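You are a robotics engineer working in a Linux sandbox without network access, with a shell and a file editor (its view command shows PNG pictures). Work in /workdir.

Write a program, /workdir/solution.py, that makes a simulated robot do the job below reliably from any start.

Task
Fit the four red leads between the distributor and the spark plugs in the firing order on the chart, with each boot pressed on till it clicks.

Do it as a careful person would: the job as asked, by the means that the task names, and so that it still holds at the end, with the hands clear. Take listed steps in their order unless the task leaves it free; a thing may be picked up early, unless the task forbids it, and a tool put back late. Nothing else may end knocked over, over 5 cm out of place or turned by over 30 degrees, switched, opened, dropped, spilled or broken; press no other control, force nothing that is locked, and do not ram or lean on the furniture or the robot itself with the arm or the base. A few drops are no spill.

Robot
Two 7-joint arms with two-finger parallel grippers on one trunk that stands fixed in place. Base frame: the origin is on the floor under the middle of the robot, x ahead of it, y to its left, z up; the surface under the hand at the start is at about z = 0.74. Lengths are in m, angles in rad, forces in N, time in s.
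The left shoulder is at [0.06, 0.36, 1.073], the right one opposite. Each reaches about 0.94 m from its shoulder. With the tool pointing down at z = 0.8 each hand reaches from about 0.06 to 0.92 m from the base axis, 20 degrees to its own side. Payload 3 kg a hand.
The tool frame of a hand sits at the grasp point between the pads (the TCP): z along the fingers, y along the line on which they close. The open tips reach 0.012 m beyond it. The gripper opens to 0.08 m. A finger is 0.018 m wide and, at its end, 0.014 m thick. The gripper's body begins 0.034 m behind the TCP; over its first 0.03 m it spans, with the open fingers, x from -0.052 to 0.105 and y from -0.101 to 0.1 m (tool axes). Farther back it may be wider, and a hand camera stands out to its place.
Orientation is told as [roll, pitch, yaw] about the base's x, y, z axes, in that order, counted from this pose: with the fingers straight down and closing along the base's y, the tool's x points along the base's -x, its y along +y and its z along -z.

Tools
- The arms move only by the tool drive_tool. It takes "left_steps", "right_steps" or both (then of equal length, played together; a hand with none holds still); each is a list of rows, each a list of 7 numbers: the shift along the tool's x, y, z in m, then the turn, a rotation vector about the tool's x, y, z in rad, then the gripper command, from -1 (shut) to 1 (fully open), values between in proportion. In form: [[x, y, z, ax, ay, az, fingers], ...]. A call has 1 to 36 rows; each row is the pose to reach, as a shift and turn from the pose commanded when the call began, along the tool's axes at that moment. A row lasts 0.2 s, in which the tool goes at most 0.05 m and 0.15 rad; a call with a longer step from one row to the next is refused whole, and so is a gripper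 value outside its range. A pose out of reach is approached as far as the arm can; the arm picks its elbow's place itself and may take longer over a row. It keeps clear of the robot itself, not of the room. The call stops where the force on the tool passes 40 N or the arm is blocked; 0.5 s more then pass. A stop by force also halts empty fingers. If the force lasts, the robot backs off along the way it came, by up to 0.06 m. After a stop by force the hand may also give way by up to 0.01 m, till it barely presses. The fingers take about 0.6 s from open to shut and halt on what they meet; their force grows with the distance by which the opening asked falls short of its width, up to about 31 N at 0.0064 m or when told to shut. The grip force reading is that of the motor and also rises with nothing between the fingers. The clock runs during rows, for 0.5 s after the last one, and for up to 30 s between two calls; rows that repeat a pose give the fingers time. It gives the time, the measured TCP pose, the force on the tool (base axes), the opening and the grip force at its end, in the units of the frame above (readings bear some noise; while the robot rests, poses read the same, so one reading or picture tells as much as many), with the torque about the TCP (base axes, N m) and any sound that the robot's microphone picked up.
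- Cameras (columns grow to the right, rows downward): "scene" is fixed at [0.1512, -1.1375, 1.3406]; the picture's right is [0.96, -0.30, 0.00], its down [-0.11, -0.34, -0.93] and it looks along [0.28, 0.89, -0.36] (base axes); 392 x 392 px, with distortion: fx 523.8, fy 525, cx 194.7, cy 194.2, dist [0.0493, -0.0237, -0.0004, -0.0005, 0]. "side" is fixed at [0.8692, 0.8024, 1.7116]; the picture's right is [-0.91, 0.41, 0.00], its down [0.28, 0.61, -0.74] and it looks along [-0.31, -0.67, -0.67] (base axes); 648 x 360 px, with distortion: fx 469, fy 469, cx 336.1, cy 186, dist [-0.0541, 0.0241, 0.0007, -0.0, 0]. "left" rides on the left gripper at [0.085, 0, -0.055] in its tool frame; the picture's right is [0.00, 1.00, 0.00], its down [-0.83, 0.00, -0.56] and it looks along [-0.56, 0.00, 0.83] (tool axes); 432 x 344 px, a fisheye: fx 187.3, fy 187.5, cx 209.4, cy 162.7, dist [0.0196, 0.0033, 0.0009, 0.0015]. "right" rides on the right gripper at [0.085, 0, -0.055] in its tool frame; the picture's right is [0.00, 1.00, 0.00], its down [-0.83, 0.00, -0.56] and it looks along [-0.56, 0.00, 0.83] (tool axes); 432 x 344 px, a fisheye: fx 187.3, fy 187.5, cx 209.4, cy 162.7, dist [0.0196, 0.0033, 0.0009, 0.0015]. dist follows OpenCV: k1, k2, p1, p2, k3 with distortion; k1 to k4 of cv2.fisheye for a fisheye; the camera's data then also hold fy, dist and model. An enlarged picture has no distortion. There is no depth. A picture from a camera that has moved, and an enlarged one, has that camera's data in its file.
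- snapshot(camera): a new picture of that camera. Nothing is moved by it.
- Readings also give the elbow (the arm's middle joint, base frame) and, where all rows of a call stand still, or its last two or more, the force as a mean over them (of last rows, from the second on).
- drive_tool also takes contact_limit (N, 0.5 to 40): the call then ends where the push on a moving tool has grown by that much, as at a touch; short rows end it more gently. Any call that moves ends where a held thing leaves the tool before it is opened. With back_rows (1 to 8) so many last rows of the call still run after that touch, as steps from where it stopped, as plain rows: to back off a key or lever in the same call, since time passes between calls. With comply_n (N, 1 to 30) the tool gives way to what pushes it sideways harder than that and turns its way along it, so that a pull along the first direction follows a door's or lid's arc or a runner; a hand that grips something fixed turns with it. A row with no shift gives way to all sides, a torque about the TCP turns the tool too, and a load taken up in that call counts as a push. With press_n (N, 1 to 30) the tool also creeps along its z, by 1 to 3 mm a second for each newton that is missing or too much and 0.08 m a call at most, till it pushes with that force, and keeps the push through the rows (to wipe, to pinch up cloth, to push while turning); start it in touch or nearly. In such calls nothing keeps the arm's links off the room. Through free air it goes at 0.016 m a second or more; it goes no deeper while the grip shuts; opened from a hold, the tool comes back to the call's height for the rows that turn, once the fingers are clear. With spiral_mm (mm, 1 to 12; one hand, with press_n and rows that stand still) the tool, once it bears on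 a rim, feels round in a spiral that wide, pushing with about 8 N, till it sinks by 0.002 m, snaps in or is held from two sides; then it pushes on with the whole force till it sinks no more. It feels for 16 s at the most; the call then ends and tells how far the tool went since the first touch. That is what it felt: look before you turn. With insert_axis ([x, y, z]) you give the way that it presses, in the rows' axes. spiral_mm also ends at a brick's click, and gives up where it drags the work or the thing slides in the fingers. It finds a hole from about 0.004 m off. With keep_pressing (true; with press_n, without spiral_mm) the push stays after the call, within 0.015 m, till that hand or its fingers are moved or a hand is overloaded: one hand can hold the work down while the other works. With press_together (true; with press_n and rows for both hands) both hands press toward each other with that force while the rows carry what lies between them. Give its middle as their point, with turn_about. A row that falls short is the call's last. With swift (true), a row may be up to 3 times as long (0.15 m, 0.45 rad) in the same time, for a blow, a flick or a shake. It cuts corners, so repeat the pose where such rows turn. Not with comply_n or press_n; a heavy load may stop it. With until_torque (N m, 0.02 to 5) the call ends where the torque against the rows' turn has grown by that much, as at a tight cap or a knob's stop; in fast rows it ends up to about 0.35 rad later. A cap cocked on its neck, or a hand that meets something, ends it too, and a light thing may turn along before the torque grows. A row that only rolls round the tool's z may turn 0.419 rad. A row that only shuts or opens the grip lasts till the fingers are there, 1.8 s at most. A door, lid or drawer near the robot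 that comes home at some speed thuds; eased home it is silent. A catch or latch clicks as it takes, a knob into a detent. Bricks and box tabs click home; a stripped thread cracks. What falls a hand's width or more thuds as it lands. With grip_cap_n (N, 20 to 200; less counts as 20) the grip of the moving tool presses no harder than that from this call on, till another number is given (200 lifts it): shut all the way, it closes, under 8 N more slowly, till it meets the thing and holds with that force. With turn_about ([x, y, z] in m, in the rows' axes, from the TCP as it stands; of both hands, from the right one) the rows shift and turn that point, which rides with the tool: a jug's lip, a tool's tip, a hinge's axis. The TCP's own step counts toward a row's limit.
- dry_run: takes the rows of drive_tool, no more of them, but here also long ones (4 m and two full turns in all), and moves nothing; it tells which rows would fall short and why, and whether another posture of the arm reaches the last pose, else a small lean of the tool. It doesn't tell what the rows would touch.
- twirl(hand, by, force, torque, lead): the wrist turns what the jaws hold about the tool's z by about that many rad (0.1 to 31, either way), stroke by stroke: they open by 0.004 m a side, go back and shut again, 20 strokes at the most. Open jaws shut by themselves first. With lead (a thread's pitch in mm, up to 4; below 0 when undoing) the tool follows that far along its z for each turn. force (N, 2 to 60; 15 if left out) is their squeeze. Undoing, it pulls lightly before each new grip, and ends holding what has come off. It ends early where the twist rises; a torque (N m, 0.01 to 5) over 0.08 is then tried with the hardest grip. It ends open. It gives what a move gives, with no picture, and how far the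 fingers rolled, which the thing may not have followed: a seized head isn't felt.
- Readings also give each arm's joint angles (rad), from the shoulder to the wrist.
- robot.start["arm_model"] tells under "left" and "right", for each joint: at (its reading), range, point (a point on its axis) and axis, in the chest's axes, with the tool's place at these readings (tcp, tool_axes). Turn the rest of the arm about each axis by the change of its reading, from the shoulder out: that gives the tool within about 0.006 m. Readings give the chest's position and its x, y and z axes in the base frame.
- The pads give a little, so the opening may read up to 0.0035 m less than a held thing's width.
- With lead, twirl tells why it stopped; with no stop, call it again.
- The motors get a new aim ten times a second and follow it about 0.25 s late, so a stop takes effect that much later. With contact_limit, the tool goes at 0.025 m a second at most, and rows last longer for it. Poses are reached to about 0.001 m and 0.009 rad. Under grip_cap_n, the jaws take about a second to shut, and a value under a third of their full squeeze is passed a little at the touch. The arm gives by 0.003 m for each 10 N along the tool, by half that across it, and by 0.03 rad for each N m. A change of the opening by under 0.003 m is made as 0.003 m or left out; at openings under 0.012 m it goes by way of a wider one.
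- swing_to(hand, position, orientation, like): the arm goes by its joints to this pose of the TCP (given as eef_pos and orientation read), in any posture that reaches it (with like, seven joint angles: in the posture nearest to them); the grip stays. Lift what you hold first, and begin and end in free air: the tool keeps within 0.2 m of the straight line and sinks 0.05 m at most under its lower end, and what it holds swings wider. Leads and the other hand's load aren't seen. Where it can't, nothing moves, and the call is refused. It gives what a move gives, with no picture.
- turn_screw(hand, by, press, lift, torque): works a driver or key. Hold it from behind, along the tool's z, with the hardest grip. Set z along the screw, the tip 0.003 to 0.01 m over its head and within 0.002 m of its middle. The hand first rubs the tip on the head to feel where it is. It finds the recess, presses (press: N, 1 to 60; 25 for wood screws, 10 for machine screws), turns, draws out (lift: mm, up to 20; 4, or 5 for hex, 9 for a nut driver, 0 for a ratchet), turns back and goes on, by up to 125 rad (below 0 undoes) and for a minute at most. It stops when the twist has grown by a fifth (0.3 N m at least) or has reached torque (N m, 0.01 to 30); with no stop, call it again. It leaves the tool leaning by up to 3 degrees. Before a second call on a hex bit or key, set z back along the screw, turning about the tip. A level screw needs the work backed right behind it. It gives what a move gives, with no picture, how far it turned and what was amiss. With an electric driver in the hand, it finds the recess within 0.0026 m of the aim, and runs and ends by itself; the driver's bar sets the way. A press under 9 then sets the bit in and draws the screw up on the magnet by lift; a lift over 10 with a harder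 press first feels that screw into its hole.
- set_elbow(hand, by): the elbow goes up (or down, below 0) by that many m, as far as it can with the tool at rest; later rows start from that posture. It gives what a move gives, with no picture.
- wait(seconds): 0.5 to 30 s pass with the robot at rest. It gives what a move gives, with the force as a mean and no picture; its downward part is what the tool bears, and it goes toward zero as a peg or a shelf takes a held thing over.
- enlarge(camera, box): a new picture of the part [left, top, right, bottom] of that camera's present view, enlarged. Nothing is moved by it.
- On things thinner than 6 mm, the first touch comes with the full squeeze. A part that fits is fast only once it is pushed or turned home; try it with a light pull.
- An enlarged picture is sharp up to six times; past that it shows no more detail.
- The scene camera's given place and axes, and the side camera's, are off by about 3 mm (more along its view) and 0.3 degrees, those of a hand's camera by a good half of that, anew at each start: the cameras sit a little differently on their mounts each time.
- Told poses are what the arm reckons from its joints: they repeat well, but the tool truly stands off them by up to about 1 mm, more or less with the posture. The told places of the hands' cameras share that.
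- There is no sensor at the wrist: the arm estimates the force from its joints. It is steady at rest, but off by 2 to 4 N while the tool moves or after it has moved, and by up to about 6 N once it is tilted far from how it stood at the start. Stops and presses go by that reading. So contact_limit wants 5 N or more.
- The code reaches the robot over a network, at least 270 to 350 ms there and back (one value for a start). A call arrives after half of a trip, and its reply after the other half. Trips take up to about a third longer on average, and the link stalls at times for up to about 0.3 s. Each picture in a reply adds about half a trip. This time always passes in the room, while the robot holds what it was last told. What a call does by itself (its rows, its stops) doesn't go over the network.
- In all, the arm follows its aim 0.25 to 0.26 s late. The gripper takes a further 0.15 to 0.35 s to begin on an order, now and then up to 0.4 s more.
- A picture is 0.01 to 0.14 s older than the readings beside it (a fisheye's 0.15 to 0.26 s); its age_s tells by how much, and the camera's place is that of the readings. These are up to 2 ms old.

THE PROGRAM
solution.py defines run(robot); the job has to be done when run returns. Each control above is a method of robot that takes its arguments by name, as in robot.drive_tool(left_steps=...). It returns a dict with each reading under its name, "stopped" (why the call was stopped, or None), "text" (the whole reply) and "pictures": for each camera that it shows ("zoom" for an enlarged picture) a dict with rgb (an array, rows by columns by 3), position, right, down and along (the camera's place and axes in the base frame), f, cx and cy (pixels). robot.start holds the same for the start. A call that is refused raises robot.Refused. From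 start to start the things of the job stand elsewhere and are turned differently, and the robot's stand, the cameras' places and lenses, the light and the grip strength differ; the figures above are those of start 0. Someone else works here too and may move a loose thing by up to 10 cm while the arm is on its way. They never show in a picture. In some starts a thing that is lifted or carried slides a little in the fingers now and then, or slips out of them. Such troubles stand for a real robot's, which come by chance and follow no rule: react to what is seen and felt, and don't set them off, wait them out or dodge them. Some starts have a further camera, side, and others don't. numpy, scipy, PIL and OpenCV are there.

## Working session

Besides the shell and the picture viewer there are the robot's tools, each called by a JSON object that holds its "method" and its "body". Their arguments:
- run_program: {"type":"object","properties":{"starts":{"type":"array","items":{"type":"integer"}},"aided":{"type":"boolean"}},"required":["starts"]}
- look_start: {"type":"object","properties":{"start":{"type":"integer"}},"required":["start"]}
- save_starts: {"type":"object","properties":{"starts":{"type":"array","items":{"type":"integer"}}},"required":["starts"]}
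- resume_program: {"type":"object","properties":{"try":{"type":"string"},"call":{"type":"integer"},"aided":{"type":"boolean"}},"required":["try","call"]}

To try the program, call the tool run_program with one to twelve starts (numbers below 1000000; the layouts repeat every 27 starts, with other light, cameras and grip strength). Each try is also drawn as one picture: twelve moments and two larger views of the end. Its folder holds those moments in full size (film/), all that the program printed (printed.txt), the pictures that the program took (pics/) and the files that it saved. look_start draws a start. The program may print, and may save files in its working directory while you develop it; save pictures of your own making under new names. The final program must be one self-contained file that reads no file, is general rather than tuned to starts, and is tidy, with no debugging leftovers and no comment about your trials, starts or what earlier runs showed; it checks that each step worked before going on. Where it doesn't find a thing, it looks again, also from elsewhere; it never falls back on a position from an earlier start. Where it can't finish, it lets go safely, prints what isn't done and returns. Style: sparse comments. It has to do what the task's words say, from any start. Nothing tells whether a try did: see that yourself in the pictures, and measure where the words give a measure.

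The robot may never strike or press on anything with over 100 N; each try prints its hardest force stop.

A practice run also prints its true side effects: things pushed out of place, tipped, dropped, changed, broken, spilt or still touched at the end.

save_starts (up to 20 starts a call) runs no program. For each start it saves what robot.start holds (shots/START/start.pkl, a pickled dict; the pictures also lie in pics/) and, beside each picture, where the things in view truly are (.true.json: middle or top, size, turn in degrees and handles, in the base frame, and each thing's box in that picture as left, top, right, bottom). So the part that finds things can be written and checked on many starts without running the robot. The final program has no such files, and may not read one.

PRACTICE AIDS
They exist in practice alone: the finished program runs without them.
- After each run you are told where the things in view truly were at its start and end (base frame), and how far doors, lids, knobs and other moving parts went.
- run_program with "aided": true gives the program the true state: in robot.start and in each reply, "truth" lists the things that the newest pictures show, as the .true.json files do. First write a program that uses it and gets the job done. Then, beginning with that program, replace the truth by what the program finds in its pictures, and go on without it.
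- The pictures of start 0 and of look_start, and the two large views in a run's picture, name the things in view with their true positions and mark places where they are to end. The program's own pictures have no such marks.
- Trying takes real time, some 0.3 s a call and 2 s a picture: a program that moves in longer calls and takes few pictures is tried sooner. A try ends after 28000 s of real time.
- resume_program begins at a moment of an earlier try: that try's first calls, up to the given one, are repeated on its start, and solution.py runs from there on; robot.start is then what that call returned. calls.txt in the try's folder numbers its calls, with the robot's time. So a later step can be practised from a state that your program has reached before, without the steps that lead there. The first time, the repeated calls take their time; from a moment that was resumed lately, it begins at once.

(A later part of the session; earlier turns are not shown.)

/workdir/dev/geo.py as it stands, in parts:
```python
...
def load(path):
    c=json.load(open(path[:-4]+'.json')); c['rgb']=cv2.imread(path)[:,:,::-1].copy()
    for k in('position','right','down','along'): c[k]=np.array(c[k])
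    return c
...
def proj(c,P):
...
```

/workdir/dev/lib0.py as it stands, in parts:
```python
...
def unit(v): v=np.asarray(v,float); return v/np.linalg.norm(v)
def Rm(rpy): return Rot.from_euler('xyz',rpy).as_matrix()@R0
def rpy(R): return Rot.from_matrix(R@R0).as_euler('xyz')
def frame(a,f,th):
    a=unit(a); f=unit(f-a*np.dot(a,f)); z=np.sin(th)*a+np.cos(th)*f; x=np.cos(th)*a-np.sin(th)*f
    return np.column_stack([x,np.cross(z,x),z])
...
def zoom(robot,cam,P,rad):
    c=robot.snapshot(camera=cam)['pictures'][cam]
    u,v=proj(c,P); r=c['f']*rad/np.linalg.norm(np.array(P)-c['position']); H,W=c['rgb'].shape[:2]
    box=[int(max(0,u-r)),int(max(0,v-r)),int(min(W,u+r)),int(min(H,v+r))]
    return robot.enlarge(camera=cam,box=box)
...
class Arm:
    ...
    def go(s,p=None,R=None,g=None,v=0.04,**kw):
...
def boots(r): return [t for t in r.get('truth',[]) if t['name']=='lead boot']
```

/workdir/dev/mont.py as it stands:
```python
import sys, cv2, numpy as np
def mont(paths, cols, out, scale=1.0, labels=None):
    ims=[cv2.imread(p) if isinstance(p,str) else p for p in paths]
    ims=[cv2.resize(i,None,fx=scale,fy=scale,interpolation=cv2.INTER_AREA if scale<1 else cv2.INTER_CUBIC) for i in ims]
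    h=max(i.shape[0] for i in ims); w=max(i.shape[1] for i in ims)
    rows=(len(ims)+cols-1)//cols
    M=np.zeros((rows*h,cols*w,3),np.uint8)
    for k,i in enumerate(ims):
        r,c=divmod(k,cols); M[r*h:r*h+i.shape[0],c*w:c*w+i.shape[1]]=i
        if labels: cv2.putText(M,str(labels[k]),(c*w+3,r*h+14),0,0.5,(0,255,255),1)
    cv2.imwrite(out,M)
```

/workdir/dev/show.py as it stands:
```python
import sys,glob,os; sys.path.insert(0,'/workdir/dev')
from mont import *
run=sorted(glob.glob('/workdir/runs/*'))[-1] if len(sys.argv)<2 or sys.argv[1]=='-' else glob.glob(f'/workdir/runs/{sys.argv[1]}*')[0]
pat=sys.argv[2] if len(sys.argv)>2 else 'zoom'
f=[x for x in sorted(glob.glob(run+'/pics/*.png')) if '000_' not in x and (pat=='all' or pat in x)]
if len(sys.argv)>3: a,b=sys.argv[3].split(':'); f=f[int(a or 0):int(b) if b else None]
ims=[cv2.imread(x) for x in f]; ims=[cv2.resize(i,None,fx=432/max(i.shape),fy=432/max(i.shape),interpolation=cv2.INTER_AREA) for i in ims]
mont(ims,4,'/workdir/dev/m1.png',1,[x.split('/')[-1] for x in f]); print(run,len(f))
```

```bash
cd /workdir; python3 dev/show.py; cat $(ls -d runs/* | tail -1)/printed.txt | cut -c1-260
```

```text
/workdir/runs/005_start0 8
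27.4 right [ 0.5258 -0.0746  0.9531] [ 0.    -1.22   0.338] F [1.3, -1.0, 0.0] T [0.21, -0.08, 0.23] gap 0.0175 30.7 q [-0.881, -1.506, 1.763, 2.464, 2.857, 0.557, -1.321] None []
28.8 right [ 0.5261 -0.0736  0.9245] [ 0.002 -1.217  0.328] F [2.6, -0.4, 0.7] T [0.12, 0.08, 0.16] gap 0.0175 30.9 q [-0.843, -1.721, 1.841, 2.45, 2.862, 0.581, -1.093] None []
   boot [0.531, -0.072, 0.923] 1 [0.899, 0.947] rel [0.0054 0.0027 0.    ]
32.2 right [ 0.526  -0.0734  0.9221] [-0.017 -1.209  0.347] F [1.0, -0.2, 1.0] T [0.22, -0.06, 0.17] gap 0.0175 30.8 q [-0.845, -1.721, 1.847, 2.447, 2.857, 0.579, -1.094] None []
   boot [0.531, -0.072, 0.92] 1 [0.896, 0.944] rel [ 0.005   0.0014 -0.0021]
33.8 right [ 0.526  -0.0734  0.9221] [-0.017 -1.209  0.347] F [1.0, -0.2, 1.1] T [0.22, -0.06, 0.18] gap 0.0175 30.6 q [-0.845, -1.721, 1.847, 2.447, 2.857, 0.579, -1.094] None ['right hand out of reach, approached as far as the arm can: row 1 (row 1: joint 2,
   boot [0.531, -0.072, 0.92] 1 [0.896, 0.944] rel [ 0.005   0.0014 -0.0021]
35.6 right [ 0.5261 -0.0735  0.9198] [-0.017 -1.209  0.347] F [1.4, -1.8, 1.4] T [0.23, 0.16, 0.27] gap 0.0175 31.0 q [-0.845, -1.724, 1.85, 2.445, 2.862, 0.578, -1.094] None []
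   boot [0.531, -0.072, 0.918] 1 [0.894, 0.942] rel [ 0.0049  0.0015 -0.0018]
38.1 right [ 0.5254 -0.0735  0.9158] [-0.004 -1.203  0.333] F [1.4, -0.8, 2.3] T [0.15, 0.21, 0.11] gap 0.0175 31.1 q [-0.846, -1.719, 1.855, 2.443, 2.862, 0.579, -1.091] None []
   boot [0.531, -0.072, 0.914] 2 [0.89, 0.938] rel [ 0.0056  0.0015 -0.0018]
39.9 right [ 0.5255 -0.0733  0.9141] [-0.004 -1.203  0.335] F [1.6, -1.0, 0.9] T [0.12, 0.1, 0.19] gap 0.0175 30.8 q [-0.846, -1.723, 1.859, 2.442, 2.866, 0.578, -1.093] None []
   boot [0.531, -0.072, 0.912] 2 [0.888, 0.936] rel [ 0.0055  0.0013 -0.0021]
41.8 right [ 0.5254 -0.0733  0.9115] [-0.024 -1.194  0.344] F [1.2, -1.5, 0.6] T [0.21, -0.05, 0.2] gap 0.0175 30.9 q [-0.848, -1.717, 1.864, 2.433, 2.854, 0.564, -1.087] None []
   boot [0.531, -0.072, 0.909] 2 [0.885, 0.934] rel [ 0.0056  0.0013 -0.0025]
44.1 right [ 0.5257 -0.0723  0.9125] [-0.023 -1.195  0.342] F [1.2, -0.9, 0.4] T [0.06, -0.03, 0.2] gap 0.0175 31.3 q [-0.85, -1.716, 1.861, 2.431, 2.85, 0.562, -1.087] None ['right hand out of reach, approached as far as the arm can: row 1 (row 1: joint 2, 5 
   boot [0.531, -0.071, 0.91] 2 [0.886, 0.935] rel [ 0.0053  0.0013 -0.0025]
45.8 right [ 0.5248 -0.0725  0.9111] [-0.024 -1.195  0.344] F [0.5, -1.3, 5.2] T [0.08, 0.08, 0.23] gap 0.0175 31.2 q [-0.846, -1.717, 1.864, 2.431, 2.855, 0.56, -1.087] None []
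   boot [0.53, -0.071, 0.909] 2 [0.885, 0.933] rel [ 0.0052  0.0015 -0.0021]
47.6 right [ 0.5244 -0.0727  0.9105] [-0.014 -1.191  0.33 ] F [-1.4, -1.8, 10.1] T [0.17, 0.09, 0.21] gap 0.0175 30.7 q [-0.848, -1.71, 1.864, 2.431, 2.848, 0.56, -1.084] None []
   boot [0.53, -0.071, 0.908] 3 [0.884, 0.933] rel [ 0.0056  0.0017 -0.0025]
49.4 right [ 0.5243 -0.073   0.906 ] [-0.019 -1.19   0.333] F [0.0, -2.4, 4.4] T [0.16, 0.03, 0.2] gap 0.0175 30.9 q [-0.848, -1.716, 1.874, 2.428, 2.857, 0.555, -1.084] None []
   boot [0.53, -0.071, 0.904] 4 [0.879, 0.929] rel [ 0.0057  0.002  -0.002 ]
51.1 right [ 0.5242 -0.0729  0.9048] [-0.021 -1.192  0.337] F [0.1, -3.8, 9.9] T [0.19, 0.1, 0.16] gap 0.0175 30.8 q [-0.848, -1.719, 1.878, 2.426, 2.862, 0.552, -1.084] None []
   boot [0.529, -0.071, 0.903] 4 [0.878, 0.928] rel [ 0.0048  0.0019 -0.0018]
52.7 right [ 0.5241 -0.0729  0.9046] [-0.023 -1.192  0.337] F [0.0, -3.9, 9.2] T [0.19, 0.1, 0.17] gap 0.0175 30.9 q [-0.848, -1.719, 1.878, 2.424, 2.862, 0.552, -1.084] None ['right hand out of reach, approached as far as the arm can: row 1 (row 1: joint 2, 5
   boot [0.529, -0.071, 0.903] 4 [0.878, 0.927] rel [ 0.0049  0.0019 -0.0016]
54.4 right [ 0.524  -0.0731  0.9036] [-0.018 -1.189  0.33 ] F [0.4, -3.7, 12.9] T [0.16, 0.09, 0.27] gap 0.0175 30.8 q [-0.85, -1.716, 1.88, 2.423, 2.859, 0.548, -1.082] None []
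   boot [0.529, -0.071, 0.901] 5 [0.877, 0.926] rel [ 0.005   0.0021 -0.0026]
56.2 right [ 0.524  -0.0729  0.9028] [-0.016 -1.19   0.326] F [0.7, -3.2, 17.1] T [0.19, 0.04, 0.28] gap 0.0175 31.1 q [-0.848, -1.719, 1.881, 2.421, 2.866, 0.546, -1.082] None []
   boot [0.529, -0.071, 0.901] 4 [0.876, 0.925] rel [ 0.005   0.0019 -0.0018]
61.5 right [ 0.5239 -0.0729  0.9024] [-0.017 -1.192  0.328] F [1.4, -0.8, 1.1] T [0.22, 0.13, 0.28] gap 0.0323 0.0 q [-0.846, -1.723, 1.883, 2.423, 2.869, 0.545, -1.082] None []
62.5 right [ 0.505  -0.0786  0.9074] [-0.021 -1.185  0.341] F [1.5, -0.8, 2.8] T [0.1, 0.17, 0.29] gap 0.0323 0.1 q [-0.785, -1.696, 1.888, 2.484, 2.861, 0.55, -1.084] None ["right hand out of reach, approached as far as the arm can: row 1 (row 1: the arm woul
   boot [0.529, -0.071, 0.9] 4 [0.876, 0.925] rel [-0.0015  0.0015  0.009 ]
[{'name': 'lead boot', 'centre': [0.454, 0.192, 0.749], 'size': [0.018, 0.018, 0.048], 'yaw': -8.0, 'tilt': 90, 'foot_top_z': [0.74, 0.758]}, {'name': 'lead boot', 'centre': [0.421, -0.15, 0.749], 'size': [0.018, 0.018, 0.048], 'yaw': -105.0, 'tilt': 90, 'foot
```

View /workdir/dev/m1.png

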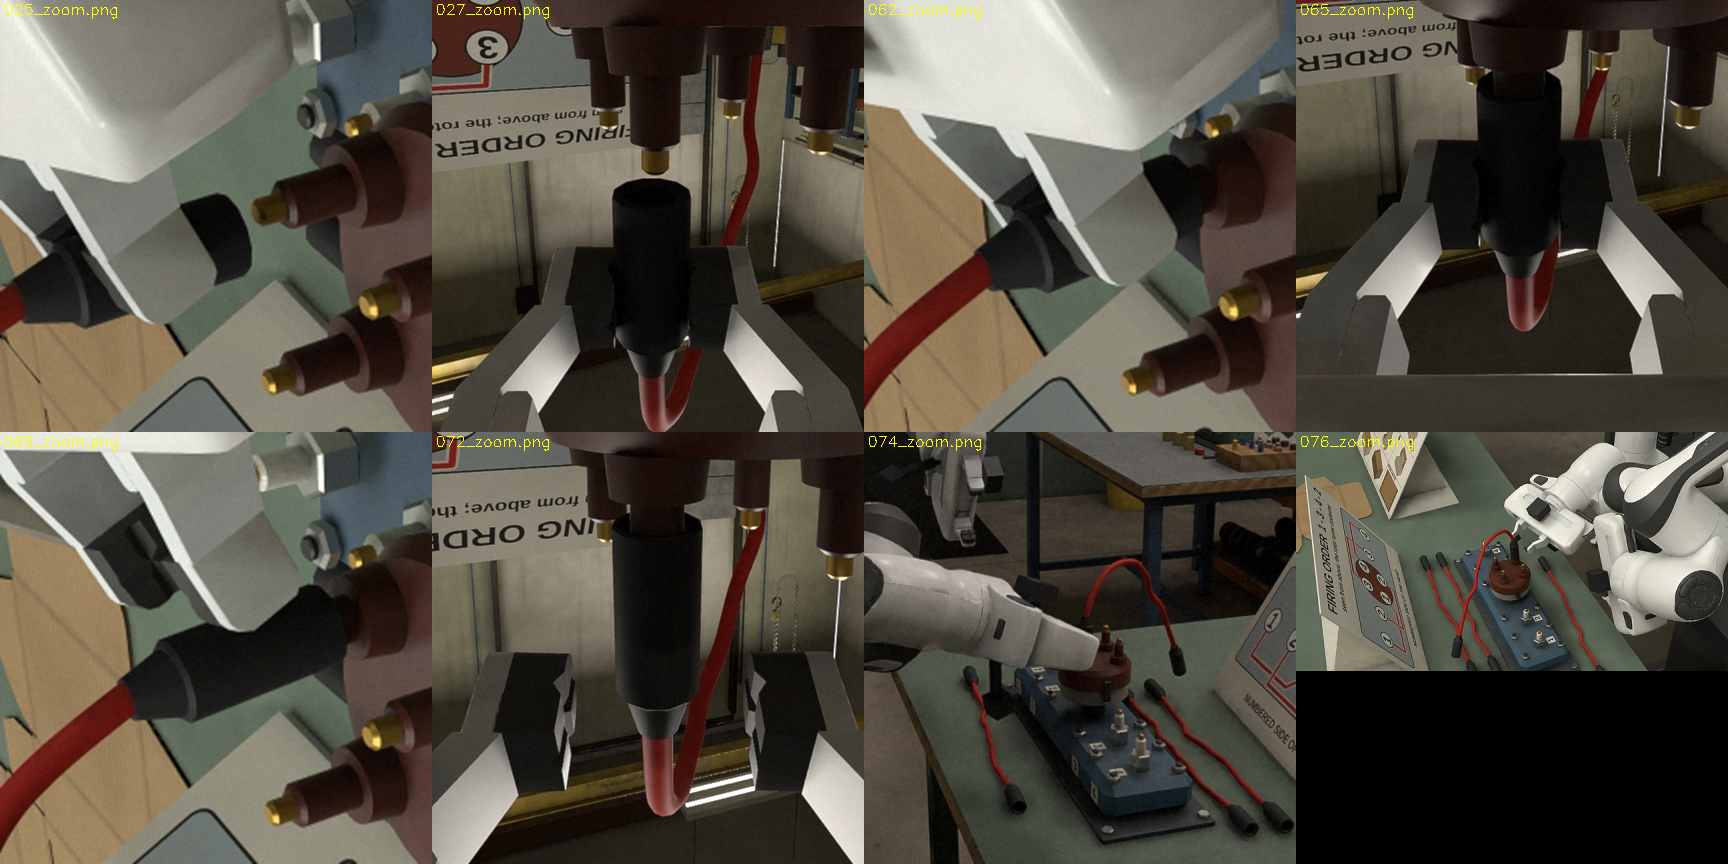

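```bash
cd /workdir; cat > dev/kin.py <<'E'
import numpy as np, pickle
from lib0 import *
def skew(a): return np.array([[0,-a[2],a[1]],[a[2],0,-a[0]],[-a[1],a[0],0]])
class Chain:
    def __init__(s,start,side):
        m=start['arm_model'][side]; c=np.array(start['chest position'])
        s.q0=np.array(m['at']); s.lo,s.hi=np.array(m['range']).T
        s.pt=np.array(m['point'])+c; s.ax=np.array([unit(a) for a in m['axis']]); s.tcp=np.array(m['tcp'])+c; s.Rt=np.array(m['tool_axes']).T
        s.K=np.array([skew(a) for a in s.ax]); s.K2=s.K@s.K
    def fk(s,q):
        q=np.atleast_2d(q); n=len(q); R=np.tile(np.eye(3),(n,1,1)); t=np.zeros((n,3)); P=[];A=[]
        for j in range(7):
            P.append(R@s.pt[j]+t); A.append(R@s.ax[j]); d=(q[:,j]-s.q0[j])[:,None,None]
            R=R@(np.eye(3)+np.sin(d)*s.K[j]+(1-np.cos(d))*s.K2[j]); t=P[-1]-R@s.pt[j]
        return R@s.tcp+t,R@s.Rt,np.stack(P,1),np.stack(A,1)
    def ik(s,p,R,q,it=60):
        q=np.array(q,float); mid=(s.lo+s.hi)/2; half=(s.hi-s.lo)/2
        for k in range(it):
            x,M,P,A=s.fk(q); e=np.concatenate([p-x,0.3*Rot.from_matrix(R@M.transpose(0,2,1)).as_rotvec()],1)
            J=np.concatenate([np.cross(A,x[:,None]-P),0.3*A],2).transpose(0,2,1)
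            Ji=J.transpose(0,2,1)@np.linalg.inv(J@J.transpose(0,2,1)+1e-3*np.eye(6))
            u=(q-mid)/half; g=-0.3*u**7*(k<it-8)
            dq=(Ji@e[...,None])[...,0]+g-(Ji@(J@g[...,None]))[...,0]
            dq*=np.minimum(1,0.4/(np.abs(dq).max(1,keepdims=True)+1e-9)); q=np.clip(q+dq,s.lo,s.hi)
        return q,np.linalg.norm(e,axis=1),np.minimum(q-s.lo,s.hi-q).min(1)
E
cat > dev/k1.py <<'E'
from kin import *
st=pickle.load(open('/workdir/shots/0/start.pkl','rb'))
ch=Chain(st,'right')
print(ch.fk([-0.604, -1.077, 1.403, 2.897, 2.854, 0.627, -1.838])[:2], rpy(ch.fk([-0.604, -1.077, 1.403, 2.897, 2.854, 0.627, -1.838])[1][0]))
rng=np.random.default_rng(0)
def best(p,R):
    q0=np.vstack([ch.q0,ch.q0+rng.normal(0,1,(11,7))*[.5,.3,.5,.3,1.2,.6,1.2]])
    q,e,m=ch.ik(p,R,np.clip(q0,ch.lo,ch.hi)); m[e>2e-3]=-1
    return m[0],m.max(),q[m.argmax()]
for p in ([0.39,-0.1,0.835],[0.39,0.05,0.9],[0.56,-0.15,0.835],[0.58,0.05,0.9]):
    print('p',p)
    for th in (0,15,30,45,60,75):
        print('%3d'%th,end=' ')
        for yaw in (-30,0,30,60,90,120,150,180):
            y=np.radians(yaw); m0,m,q=best(np.array(p),frame(DOWN,np.array([np.cos(y),np.sin(y),0]),np.radians(th)))
            print(' %4d:%5.2f/%5.2f'%(yaw,m0,m),end='')
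        print()
E
cd dev; python3 k1.py
```

```text
(array([[ 0.4501, -0.2006,  1.0004]]), array([[[-0.3243, -0.3306,  0.8863],
        [-0.1122,  0.9438,  0.311 ],
        [-0.9393,  0.0014, -0.3431]]])) [ 0.004  -1.2205  0.3332]
p [0.39, -0.1, 0.835]
  0   -30:-1.00/ 0.07    0:-1.00/ 0.04   30:-1.00/-1.00   60:-1.00/ 0.24   90: 0.46/ 0.48  120: 0.72/ 0.75  150: 0.91/ 0.91  180:-1.00/ 0.71
 15   -30:-1.00/ 0.17    0: 0.18/ 0.18   30:-1.00/-1.00   60:-1.00/ 0.23   90: 0.40/ 0.40  120: 0.67/ 0.69  150: 0.91/ 0.95  180:-1.00/ 0.92
 30   -30:-1.00/ 0.36    0: 0.09/ 0.23   30:-1.00/-1.00   60:-1.00/ 0.28   90: 0.38/ 0.39  120: 0.58/ 0.59  150: 0.82/ 0.83  180:-1.00/ 1.01
 45   -30:-1.00/ 0.40    0: 0.14/ 0.50   30:-1.00/ 0.22   60: 0.20/ 0.37   90: 0.39/ 0.40  120: 0.51/ 0.54  150: 0.70/ 0.72  180:-1.00/ 0.87
 60   -30:-1.00/ 0.38    0: 0.20/ 0.40   30: 0.03/ 0.31   60: 0.46/ 0.48   90: 0.40/ 0.40  120: 0.46/ 0.46  150: 0.57/ 0.61  180:-1.00/ 0.71
 75   -30: 0.24/ 0.45    0: 0.35/ 0.40   30: 0.24/ 0.39   60: 0.30/ 0.36   90: 0.35/ 0.42  120: 0.40/ 0.45  150: 0.46/ 0.52  180:-1.00/ 0.53
p [0.39, 0.05, 0.9]
  0   -30:-1.00/ 0.12    0:-1.00/ 0.19   30:-1.00/ 0.09   60:-1.00/ 0.12   90: 0.53/ 0.56  120: 0.83/ 0.83  150: 0.97/ 0.98  180:-1.00/ 0.73
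 15   -30:-1.00/ 0.30    0: 0.19/ 0.22   30:-1.00/-1.00   60:-1.00/-1.00   90: 0.53/ 0.56  120: 0.77/ 0.77  150: 1.11/ 1.11  180:-1.00/ 0.90
 30   -30:-1.00/ 0.38    0: 0.49/ 0.51   30:-1.00/ 0.26   60:-1.00/ 0.15   90: 0.57/ 0.58  120: 0.74/ 0.74  150: 1.03/ 1.04  180:-1.00/ 0.97
 45   -30:-1.00/ 0.54    0: 0.06/ 0.55   30: 0.05/ 0.49   60:-1.00/ 0.56   90: 0.61/ 0.62  120: 0.71/ 0.73  150: 0.93/ 0.98  180:-1.00/ 1.07
 60   -30: 0.08/ 0.71    0: 0.17/ 0.63   30: 0.49/ 0.56   60: 0.41/ 0.61   90: 0.60/ 0.62  120: 0.69/ 0.70  150: 0.85/ 0.86  180:-1.00/ 1.03
 75   -30: 0.32/ 0.76    0: 0.65/ 0.67   30: 0.59/ 0.64   60: 0.56/ 0.57   90: 0.60/ 0.63  120: 0.68/ 0.72  150: 0.78/ 0.85  180:-1.00/ 0.87
p [0.56, -0.15, 0.835]
  0   -30:-1.00/ 0.30    0:-1.00/-1.00   30:-1.00/ 0.26   60: 0.64/ 0.64   90: 0.83/ 0.87  120: 0.80/ 0.81  150: 0.52/ 0.54  180:-1.00/-1.00
 15   -30:-1.00/ 0.08    0:-1.00/ 0.41   30:-1.00/-1.00   60: 0.64/ 0.64   90: 0.87/ 0.87  120: 0.95/ 0.95  150: 0.70/ 0.73  180:-1.00/ 0.44
 30   -30:-1.00/ 0.41    0:-1.00/ 0.06   30:-1.00/-1.00   60: 0.68/ 0.68   90: 0.83/ 0.83  120: 1.08/ 1.09  150: 0.88/ 0.91  180:-1.00/ 0.67
 45   -30:-1.00/ 0.60    0: 0.03/ 0.33   30:-1.00/ 0.35   60: 0.75/ 0.75   90: 0.79/ 0.81  120: 1.00/ 1.02  150: 1.03/ 1.05  180:-1.00/ 0.90
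 60   -30: 0.62/ 0.63    0: 0.35/ 0.35   30: 0.27/ 0.75   60: 0.59/ 0.74   90: 0.75/ 0.78  120: 0.90/ 0.93  150: 1.08/ 1.08  180:-1.00/ 1.02
 75   -30: 0.70/ 0.72    0: 0.65/ 0.77   30: 0.63/ 0.69   60: 0.66/ 0.73   90: 0.74/ 0.77  120: 0.83/ 0.87  150: 0.92/ 0.95  180:-1.00/ 1.00
p [0.58, 0.05, 0.9]
  0   -30:-1.00/ 0.07    0:-1.00/ 0.05   30:-1.00/ 0.09   60:-1.00/ 0.36   90: 0.95/ 0.96  120: 0.81/ 0.83  150: 0.33/ 0.33  180:-1.00/-1.00
 15   -30:-1.00/ 0.21    0: 0.04/ 0.26   30:-1.00/-1.00   60:-1.00/ 0.36   90: 1.06/ 1.07  120: 0.92/ 0.95  150: 0.55/ 0.57  180:-1.00/-1.00
 30   -30: 0.38/ 0.48    0: 0.17/ 0.49   30:-1.00/ 0.21   60: 0.05/ 0.53   90: 1.06/ 1.07  120: 1.01/ 1.05  150: 0.72/ 0.76  180:-1.00/-1.00
 45   -30: 0.55/ 0.68    0: 0.43/ 0.57   30: 0.21/ 0.75   60: 0.32/ 0.96   90: 1.02/ 1.09  120: 1.08/ 1.12  150: 0.87/ 0.92  180:-1.00/ 0.59
 60   -30: 0.60/ 0.77    0: 0.79/ 0.85   30: 0.64/ 0.78   60: 0.68/ 1.05   90: 1.02/ 1.08  120: 1.12/ 1.17  150: 0.99/ 1.02  180:-1.00/ 0.84
 75   -30: 0.71/ 1.02    0: 1.09/ 1.10   30: 1.03/ 1.06   60: 1.04/ 1.09   90: 1.13/ 1.14  120: 1.15/ 1.19  150: 1.08/ 1.13  180:-1.00/ 1.07
```

```bash
cd /workdir; cat > dev/e3.py <<'E'
def look(cam_pos,target,up):
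    al=unit(np.array(target)-cam_pos); right=unit(np.cross(al,up)); right=-right; down=np.cross(al,right)
    C=np.array([[0,1,0],[-0.829,0,-0.559],[-0.559,0,0.829]])
    R=np.column_stack([right,down,al])@C
    return np.array(cam_pos)-R@np.array([0.085,0,-0.055]),R
def run(robot):
    L=Arm(robot,'left'); R=Arm(robot,'right')
    R.go([0.5,-0.15,1.0],Rm([0,0,0]),g=-0.4)
    p,M=look(np.array([0.5,0.30,1.08]),[0.5,-0.15,1.08],np.array([0,0,1.]))
    print(p,rpy(M))
    L.go([0.5,0.25,1.08],Rm([0,0,-1.57]))
    L.go(p,M)
    zoom(robot,'left',[0.48,-0.15,1.06],0.11)
    zoom(robot,'left',[0.45,-0.15,1.15],0.22)
    zoom(robot,'left',[0.5,-0.15,1.02],0.05)
    R.go([0.5,-0.15,1.0],Rm([0,0,1.57]))
    zoom(robot,'left',[0.5,-0.15,1.06],0.13)
    zoom(robot,'left',[0.5,-0.15,1.02],0.05)
    zoom(robot,'left',[0.45,-0.15,1.15],0.22)
    R.go([0.5,-0.15,1.0],Rm([0,0,-1.57]))
    zoom(robot,'left',[0.5,-0.15,1.06],0.13)
    R.go([0.5,-0.15,1.0],Rm([0,0,0]),g=1)
    R.go([0.5,-0.1,1.08],Rm([1.57,0,0]))
    zoom(robot,'left',[0.48,-0.15,1.08],0.13)
E
cat dev/lib0.py dev/e3.py > solution.py
```

```text
(no output)
```

{"method": "run_program", "body": {"starts": [0], "aided": true}}

```text
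start 0: the program ran to its end; ended at 35 s after 23 calls; force stops 0; side effects: none; picture: runs/006_start0/film.png
truly, at the start (base frame, m): red plug lead middle [0.435, 0.021, 0.744]; lead boot middle [0.454, 0.192, 0.749], turned -8.0 degrees; lead boot middle [0.421, -0.15, 0.749], turned -105.0 degrees; red plug lead middle [0.454, -0.1, 0.744]; lead boot middle [0.473, 0.071, 0.749], turned 24.0 degrees; lead boot middle [0.432, -0.271, 0.749], turned 149.0 degrees; red plug lead middle [0.641, -0.094, 0.744]; lead boot middle [0.641, 0.078, 0.749], turned -5.0 degrees; lead boot middle [0.641, -0.266, 0.749], turned -8.0 degrees; red plug lead middle [0.683, -0.099, 0.744]; lead boot middle [0.685, 0.073, 0.749], turned -6.0 degrees; lead boot middle [0.68, -0.271, 0.749], turned -176.0 degrees; firing order chart middle [0.846, -0.145, 0.873], turned -95.0 degrees
truly, at the end (base frame, m): red plug lead middle [0.435, 0.021, 0.744]; lead boot middle [0.454, 0.192, 0.749], turned -8.0 degrees; lead boot middle [0.421, -0.15, 0.749], turned -105.0 degrees; red plug lead middle [0.454, -0.1, 0.744]; lead boot middle [0.473, 0.071, 0.749], turned 24.0 degrees; lead boot middle [0.432, -0.271, 0.749], turned 149.0 degrees; red plug lead middle [0.641, -0.094, 0.744]; lead boot middle [0.641, 0.078, 0.749], turned -5.0 degrees; lead boot middle [0.641, -0.266, 0.749], turned -8.0 degrees; red plug lead middle [0.683, -0.099, 0.744]; lead boot middle [0.685, 0.073, 0.749], turned -6.0 degrees; lead boot middle [0.68, -0.271, 0.749], turned -176.0 degrees; firing order chart middle [0.846, -0.145, 0.873], turned -95.0 degrees
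1.9 right [ 0.4994 -0.1504  1.0003] [0. 0. 0.] F [1.5, -0.3, 1.6] T [-0.03, 0.18, -0.04] gap 0.0239 0.0 q [0.22, -0.093, 0.225, 2.372, 0.026, 0.86, 0.426] None []
[0.5    0.2069 1.1197] [ 0.     -0.9775 -1.5708]
5.7 left [0.4998 0.2494 1.08  ] [ 0.002 -0.004 -1.569] F [-0.5, 1.2, -1.8] T [0.08, -0.09, -0.12] gap 0.0802 0.0 q [0.335, -0.291, -0.084, 2.363, -0.024, 1.065, -1.302] None []
8.6 left [0.5    0.2071 1.12  ] [-0.002 -0.978 -1.571] F [-2.2, 2.0, -1.2] T [0.0, -0.2, -0.03] gap 0.0802 0.0 q [0.503, -0.318, -0.449, 2.417, 0.948, 1.155, -1.974] None []
15.6 right [ 0.5002 -0.1498  1.0005] [0.004 0.    1.569] F [0.0, -1.4, -0.4] T [0.15, -0.15, -0.03] gap 0.0239 0.0 q [0.286, -0.087, 0.157, 2.365, 0.019, 0.866, -1.138] None []
25.1 right [ 0.4999 -0.1501  1.    ] [ 0.     0.002 -1.571] F [0.1, -1.6, -1.0] T [0.12, -0.18, -0.02] gap 0.0239 0.0 q [0.147, -0.093, 0.297, 2.37, 0.037, 0.859, 1.99] None []
30.0 right [ 0.4998 -0.15    1.0001] [ 0.    -0.003  0.005] F [-0.1, -0.3, -1.9] T [-0.09, -0.15, 0.05] gap 0.0802 0.1 q [0.218, -0.093, 0.227, 2.372, 0.026, 0.855, 0.422] None []
33.9 right [ 0.5005 -0.1     1.0805] [ 1.573 -0.005  0.   ] F [1.4, 1.2, 3.4] T [-0.18, -0.37, 0.3] gap 0.0802 0.0 q [0.26, -0.012, -0.124, 2.459, 1.676, 1.484, -0.885] None []
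```

```bash
cd /workdir; python3 dev/show.py
```

```text
/workdir/runs/006_start0 8
```

View /workdir/dev/m1.png

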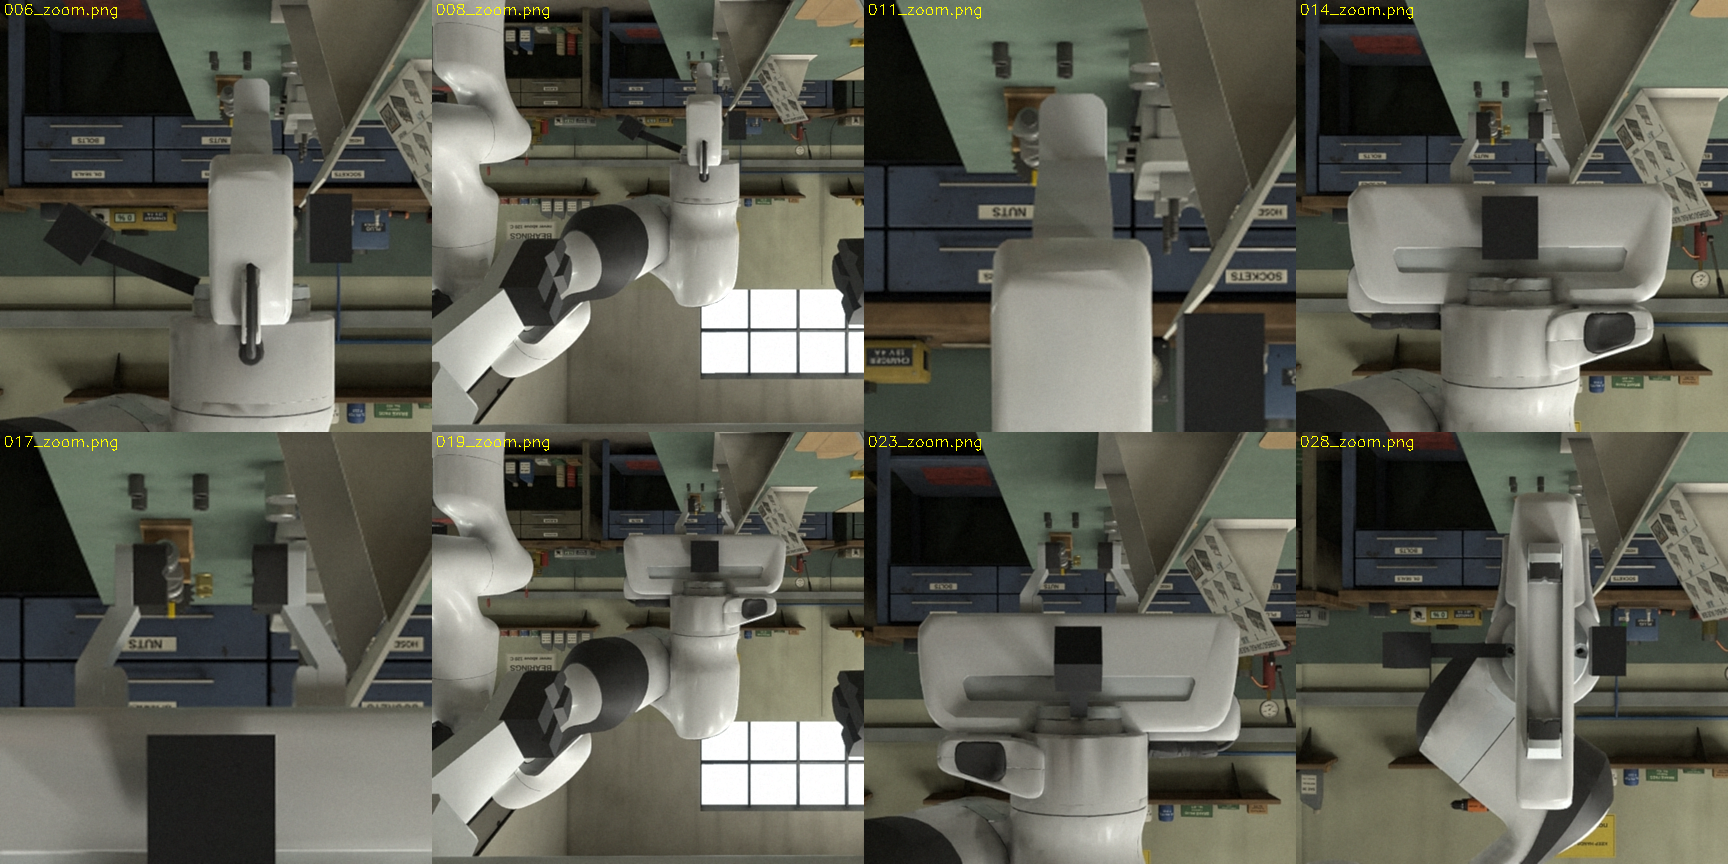

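```bash
cd /workdir; python3 - <<'E'
import sys; sys.path.insert(0,'dev')
from geo import *
from mont import *
p='runs/006_start0/pics/'
def rect(name,hr,vr,yplane,s):
    c=load(p+name); xs=np.arange(hr[0],hr[1],s); zs=np.arange(vr[1],vr[0],-s)
    X,Z=np.meshgrid(xs,zs); P=np.stack([0.5+X,np.full_like(X,yplane),1.0+Z],-1); uv=proj(c,P).astype(np.float32)
    im=cv2.remap(c['rgb'][:,:,::-1].copy(),uv[...,0],uv[...,1],cv2.INTER_CUBIC); im=(255*(im/255.)**0.7).astype(np.uint8)
    st=0.01 if s<0.0005 else 0.02
    for x in np.arange(np.ceil(hr[0]/st)*st,hr[1],st):
        u=int((x-hr[0])/s); cv2.line(im,(u,0),(u,im.shape[0]),(0,255,255) if abs(x)<1e-6 else (200,120,0),1) if round(x/st)%2==0 else None; cv2.putText(im,'%d'%round(x*1000),(u,12),0,0.35,(0,0,255),1)
    for z in np.arange(np.ceil(vr[0]/st)*st,vr[1],st):
        v=int((vr[1]-z)/s); cv2.line(im,(0,v),(im.shape[1],v),(0,255,255) if abs(z)<1e-6 else (200,120,0),1) if round(z/st)%2==0 else None; cv2.putText(im,'%d'%round(z*1000),(0,v),0,0.35,(0,0,255),1)
    return im
mont([rect('006_zoom.png',(-0.12,0.08),(-0.02,0.16),-0.15,0.0003),rect('014_zoom.png',(-0.12,0.12),(-0.02,0.16),-0.15,0.0003),rect('017_zoom.png',(-0.05,0.05),(-0.02,0.06),-0.15,0.00014),rect('008_zoom.png',(-0.26,0.14),(-0.02,0.36),-0.15,0.0006)],2,'dev/m1.png')
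E
```

```text
(no output)
```

View /workdir/dev/m1.png

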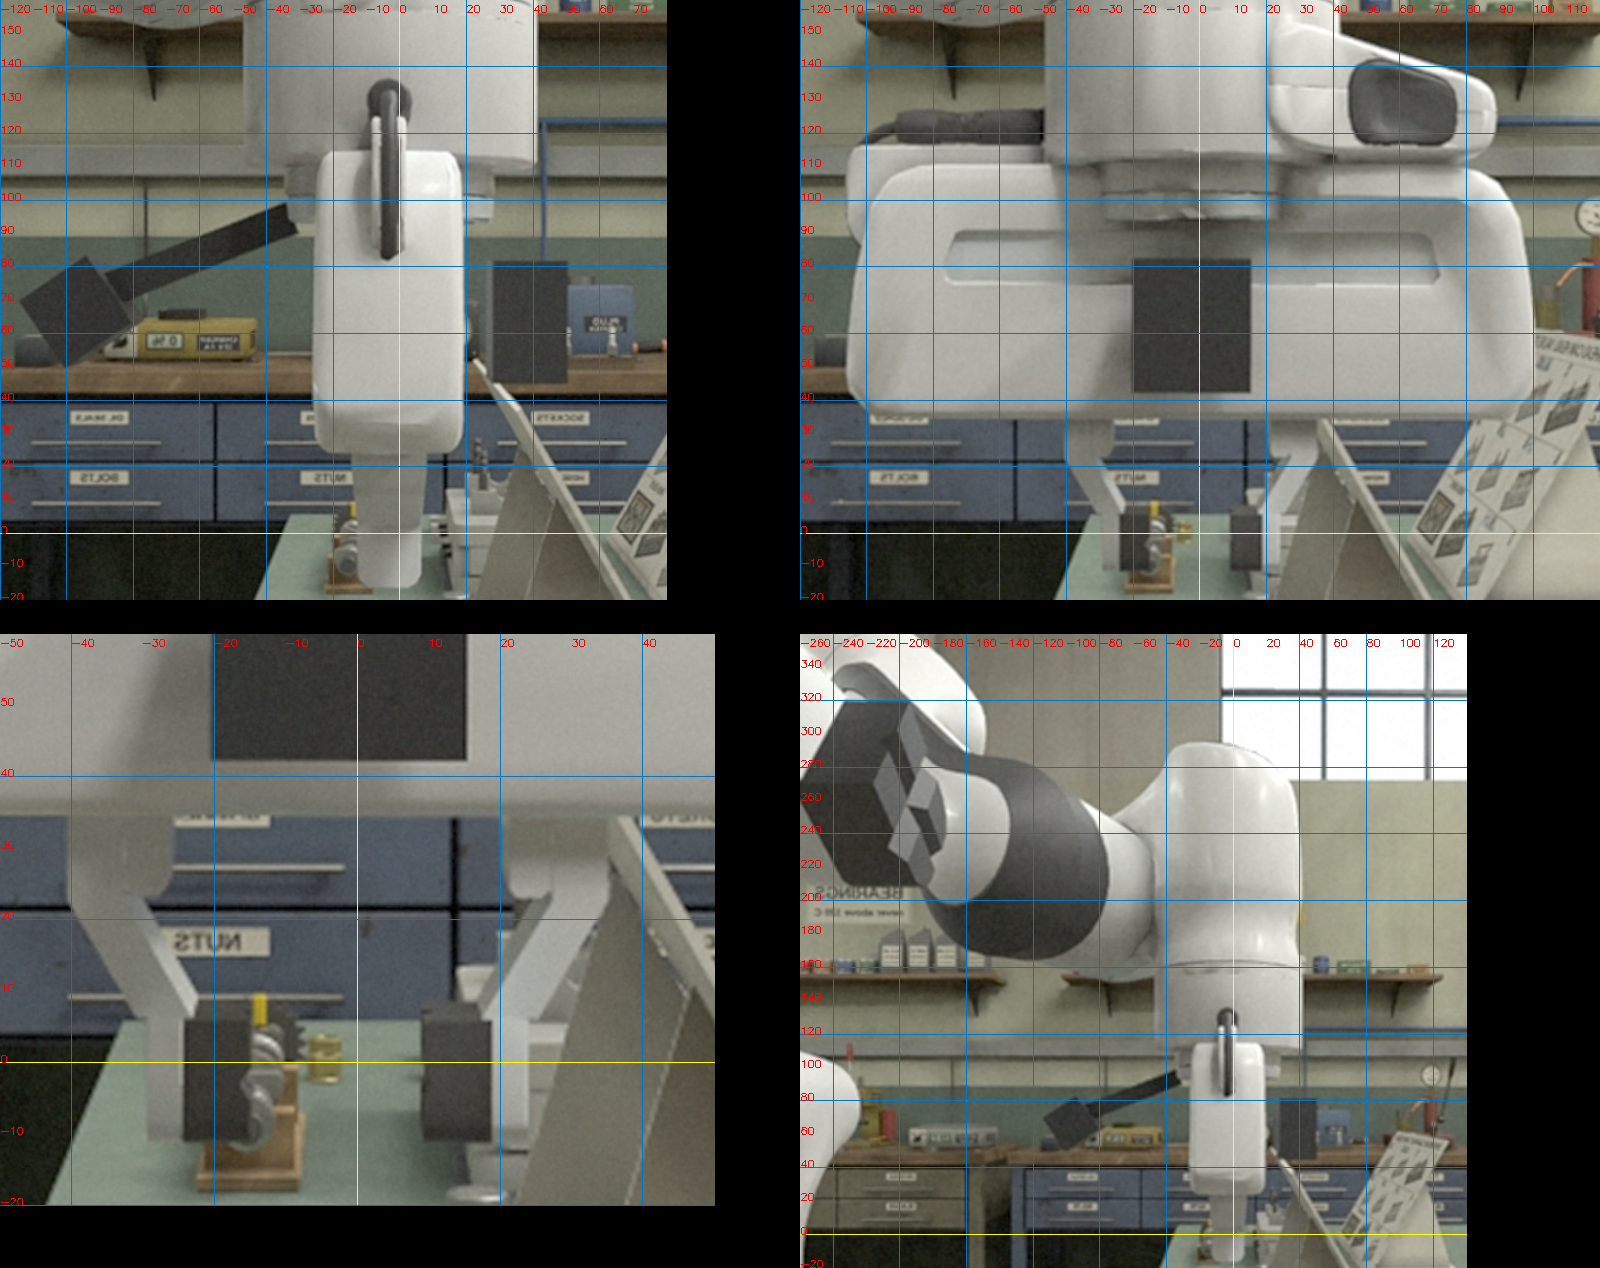

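```bash
cd /workdir; cat > dev/e4.py <<'E'
def held(r,p):
    b=boots(r); 
    if b:
        t=min(b,key=lambda t:np.linalg.norm(np.array(t['centre'])-p)); print('   boot',t['centre'],t['tilt'],t['foot_top_z'], 'rel',np.array(t['centre'])-p); return np.array(t['centre'])
def run(robot):
    L=Arm(robot,'left'); R=Arm(robot,'right')
    b=np.array([0.432,-0.271,0.749]); a=unit([-0.12,-1,0])
    Rg=frame(a,DOWN,0); g=b+[0,0,0.003]+a*0.004
    R.go([0.43,-0.27,0.9],Rg,g=0)
    R.go(g+[0,0,0.03]); R.go(g,v=0.01); R.go(g=-1)
    R.go(g+[0,0,0.003]); R.go(g+a*0.12+[0,0,0.003]); R.go(g+a*0.12); R.go(g=0); 
    R.go(R.p+[0,0,0.05])
    zoom(robot,'right',R.p+R.R@[0,0.022,0],0.016)
    b=held(robot.snapshot(camera='right'),R.p)
    th=np.radians(38); Rg=frame(a,DOWN,th); g=b+[0,0,0.0065]-a*0.003
    R.go(g-0.04*Rg[:,2],Rg); R.go(g,v=0.01); R.go(g=-1)
    r=zoom(robot,'right',b,0.035); held(r,R.p)
    zoom(robot,'scene',b,0.1)
    R.go(g+[0,0,0.25])
    Ri=frame(DOWN,np.array([-0.5,0.866,0]),th)
    R.go([0.55,-0.15,1.0],Ri)
    r=zoom(robot,'right',R.p,0.035); b=held(r,R.p); off=b-R.p
    L.go([0.40,0.1,0.95],Rm([0,-0.6,-1.0]))
    T=np.array([0.5535,-0.136,0.826])
    R.go(T+[0,0,0.06]-off)
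    R.go(T+[0,0,0.030]-off,v=0.01)
    r=zoom(robot,'right',T+[0,0,0.01],0.04); held(r,R.p)
    zoom(robot,'left',T+[0,0,0.01],0.04)
    zoom(robot,'scene',T,0.2)
    for k in range(16):
        r=R.go(R.p+[0,0,-0.002]); 
        r2=robot.snapshot(camera='right'); held(r2,np.array(r['right_eef_pos']))
        if r['stopped']: break
    r=zoom(robot,'right',T+[0,0,0.01],0.04)
    R.go(g=-0.2)
    R.go(R.p-0.08*R.R[:,2])
    r=zoom(robot,'right',T+[0,0,0.01],0.04); held(r,T)
    zoom(robot,'scene',T,0.25)
    r=zoom(robot,'side',T,0.25); print(boots(r))
E
cat dev/lib0.py dev/e4.py > solution.py
```

```text
(no output)
```

{"method": "run_program", "body": {"starts": [0], "aided": true}}

```text
start 0: the program ran to its end; ended at 80 s after 74 calls; force stops 1, the hardest at 50 N; side effects: none; picture: runs/007_start0/film.png
truly, at the start (base frame, m): red plug lead middle [0.435, 0.021, 0.744]; lead boot middle [0.454, 0.192, 0.749], turned -8.0 degrees; lead boot middle [0.421, -0.15, 0.749], turned -105.0 degrees; red plug lead middle [0.454, -0.1, 0.744]; lead boot middle [0.473, 0.071, 0.749], turned 24.0 degrees; lead boot middle [0.432, -0.271, 0.749], turned 149.0 degrees; red plug lead middle [0.641, -0.094, 0.744]; lead boot middle [0.641, 0.078, 0.749], turned -5.0 degrees; lead boot middle [0.641, -0.266, 0.749], turned -8.0 degrees; red plug lead middle [0.683, -0.099, 0.744]; lead boot middle [0.685, 0.073, 0.749], turned -6.0 degrees; lead boot middle [0.68, -0.271, 0.749], turned -176.0 degrees; firing order chart middle [0.846, -0.145, 0.873], turned -95.0 degrees
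truly, at the end (base frame, m): red plug lead middle [0.435, 0.021, 0.744]; lead boot middle [0.454, 0.192, 0.749], turned -8.0 degrees; lead boot middle [0.421, -0.15, 0.749], turned -105.0 degrees; red plug lead middle [0.52, -0.036, 0.878]; lead boot middle [0.485, 0.073, 0.773], turned -89.0 degrees; lead boot middle [0.551, -0.136, 0.838], turned -58.0 degrees; red plug lead middle [0.641, -0.094, 0.744]; lead boot middle [0.641, 0.078, 0.749], turned -5.0 degrees; lead boot middle [0.641, -0.266, 0.749], turned -8.0 degrees; red plug lead middle [0.683, -0.099, 0.744]; lead boot middle [0.685, 0.073, 0.749], turned -6.0 degrees; lead boot middle [0.68, -0.271, 0.749], turned -176.0 degrees; firing order chart middle [0.846, -0.145, 0.873], turned -95.0 degrees; brown mailer right lid wing middle [0.872, -0.492, 0.741], turned to 0.0 degrees (shut 90.0, open 0.0)
truly, parts that move: brown mailer tuck flap turns from 90 (shut) to 0 (open) degrees: -0 at the start, -0 to -0 on the way, -0 at the end; brown mailer right lid wing turns from 90 (shut) to 0 (open) degrees: 0 at the start, 0 to 0 on the way, 0 at the end
53 -0.1436  0.8353] [ 0.007 -0.909  2.096] F [-17.2, 0.6, 30.1] T [-1.96, -1.04, 0.02] gap 0.0175 30.6 q [0.579, 0.632, -0.45, 1.96, 1.112, 1.382, -2.641] None []
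   boot [0.551, -0.136, 0.838] 4 [0.814, 0.863] rel [-0.0043  0.0076  0.0027]
70.7 right [ 0.5558 -0.1444  0.8329] [ 0.    -0.885  2.098] F [0.3, 0.9, 1.5] T [-0.1, -0.13, 0.27] gap 0.0175 30.5 q [0.59, 0.623, -0.452, 1.972, 1.107, 1.353, -2.641] stopped in row 2 (right hand): the force on the tool passed its limit at 50 N (the readings are from after the stop); the commanded pose is now the measured one ['stops so far: 1, the hardest at 50 N', 'stopped in row 2 (right hand): the force on the tool passed its limit at 50 N (the readings are from after the stop); the commanded pose is now the measured one']
   boot [0.551, -0.136, 0.838] 3 [0.814, 0.863] rel [-0.0048  0.0084  0.0051]
74.7 right [ 0.5558 -0.1444  0.8331] [ 0.012 -0.885  2.089] F [-0.2, 0.5, 3.0] T [0.08, -0.27, 0.15] gap 0.0323 0.0 q [0.588, 0.625, -0.452, 1.969, 1.103, 1.356, -2.632] None ['stops so far: 1, the hardest at 50 N']
76.4 right [ 0.5878 -0.198   0.8828] [ 0.005 -0.89   2.097] F [0.8, 0.6, 1.5] T [0.0, -0.16, 0.15] gap 0.0323 0.0 q [0.499, 0.588, -0.496, 1.883, 1.004, 1.482, -2.601] None ['stops so far: 1, the hardest at 50 N']
   boot [0.551, -0.136, 0.838] 3 [0.814, 0.863] rel [-0.0025  0.      0.012 ]
[{'name': 'lead boot', 'centre': [0.454, 0.192, 0.749], 'size': [0.018, 0.018, 0.048], 'yaw': -8.0, 'tilt': 90, 'foot_top_z': [0.74, 0.758]}, {'name': 'lead boot', 'centre': [0.421, -0.15, 0.749], 'size': [0.018, 0.018, 0.048], 'yaw': -105.0, 'tilt': 90, 'foot_top_z': [0.74, 0.758]}, {'name': 'lead boot', 'centre': [0.485, 0.073, 0.773], 'size': [0.018, 0.018, 0.048], 'yaw': -89.0, 'tilt': 28, 'foot_top_z': [0.747, 0.799]}, {'name': 'lead boot', 'centre': [0.551, -0.136, 0.838], 'size': [0.018, 0.018, 0.048], 'yaw': -58.0, 'tilt': 3, 'foot_top_z': [0.814, 0.863]}, {'name': 'lead boot', 'centre':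 [0.641, 0.078, 0.749], 'size': [0.018, 0.018, 0.048], 'yaw': -5.0, 'tilt': 90, 'foot_top_z': [0.74, 0.758]}, {'name': 'lead boot', 'centre': [0.641, -0.266, 0.749], 'size': [0.018, 0.018, 0.048], 'yaw': -8.0, 'tilt': 90, 'foot_top_z': [0.74, 0.758]}, {'name': 'lead boot', 'centre': [0.685, 0.073, 0.749], 'size': [0.018, 0.018, 0.048], 'yaw': -6.0, 'tilt': 90, 'foot_top_z': [0.74, 0.758]}, {'name': 'lead boot', 'centre': [0.68, -0.271, 0.749], 'size': [0.018, 0.018, 0.048], 'yaw': -176.0, 'tilt': 90, 'foot_top_z': [0.74, 0.758]}]
```

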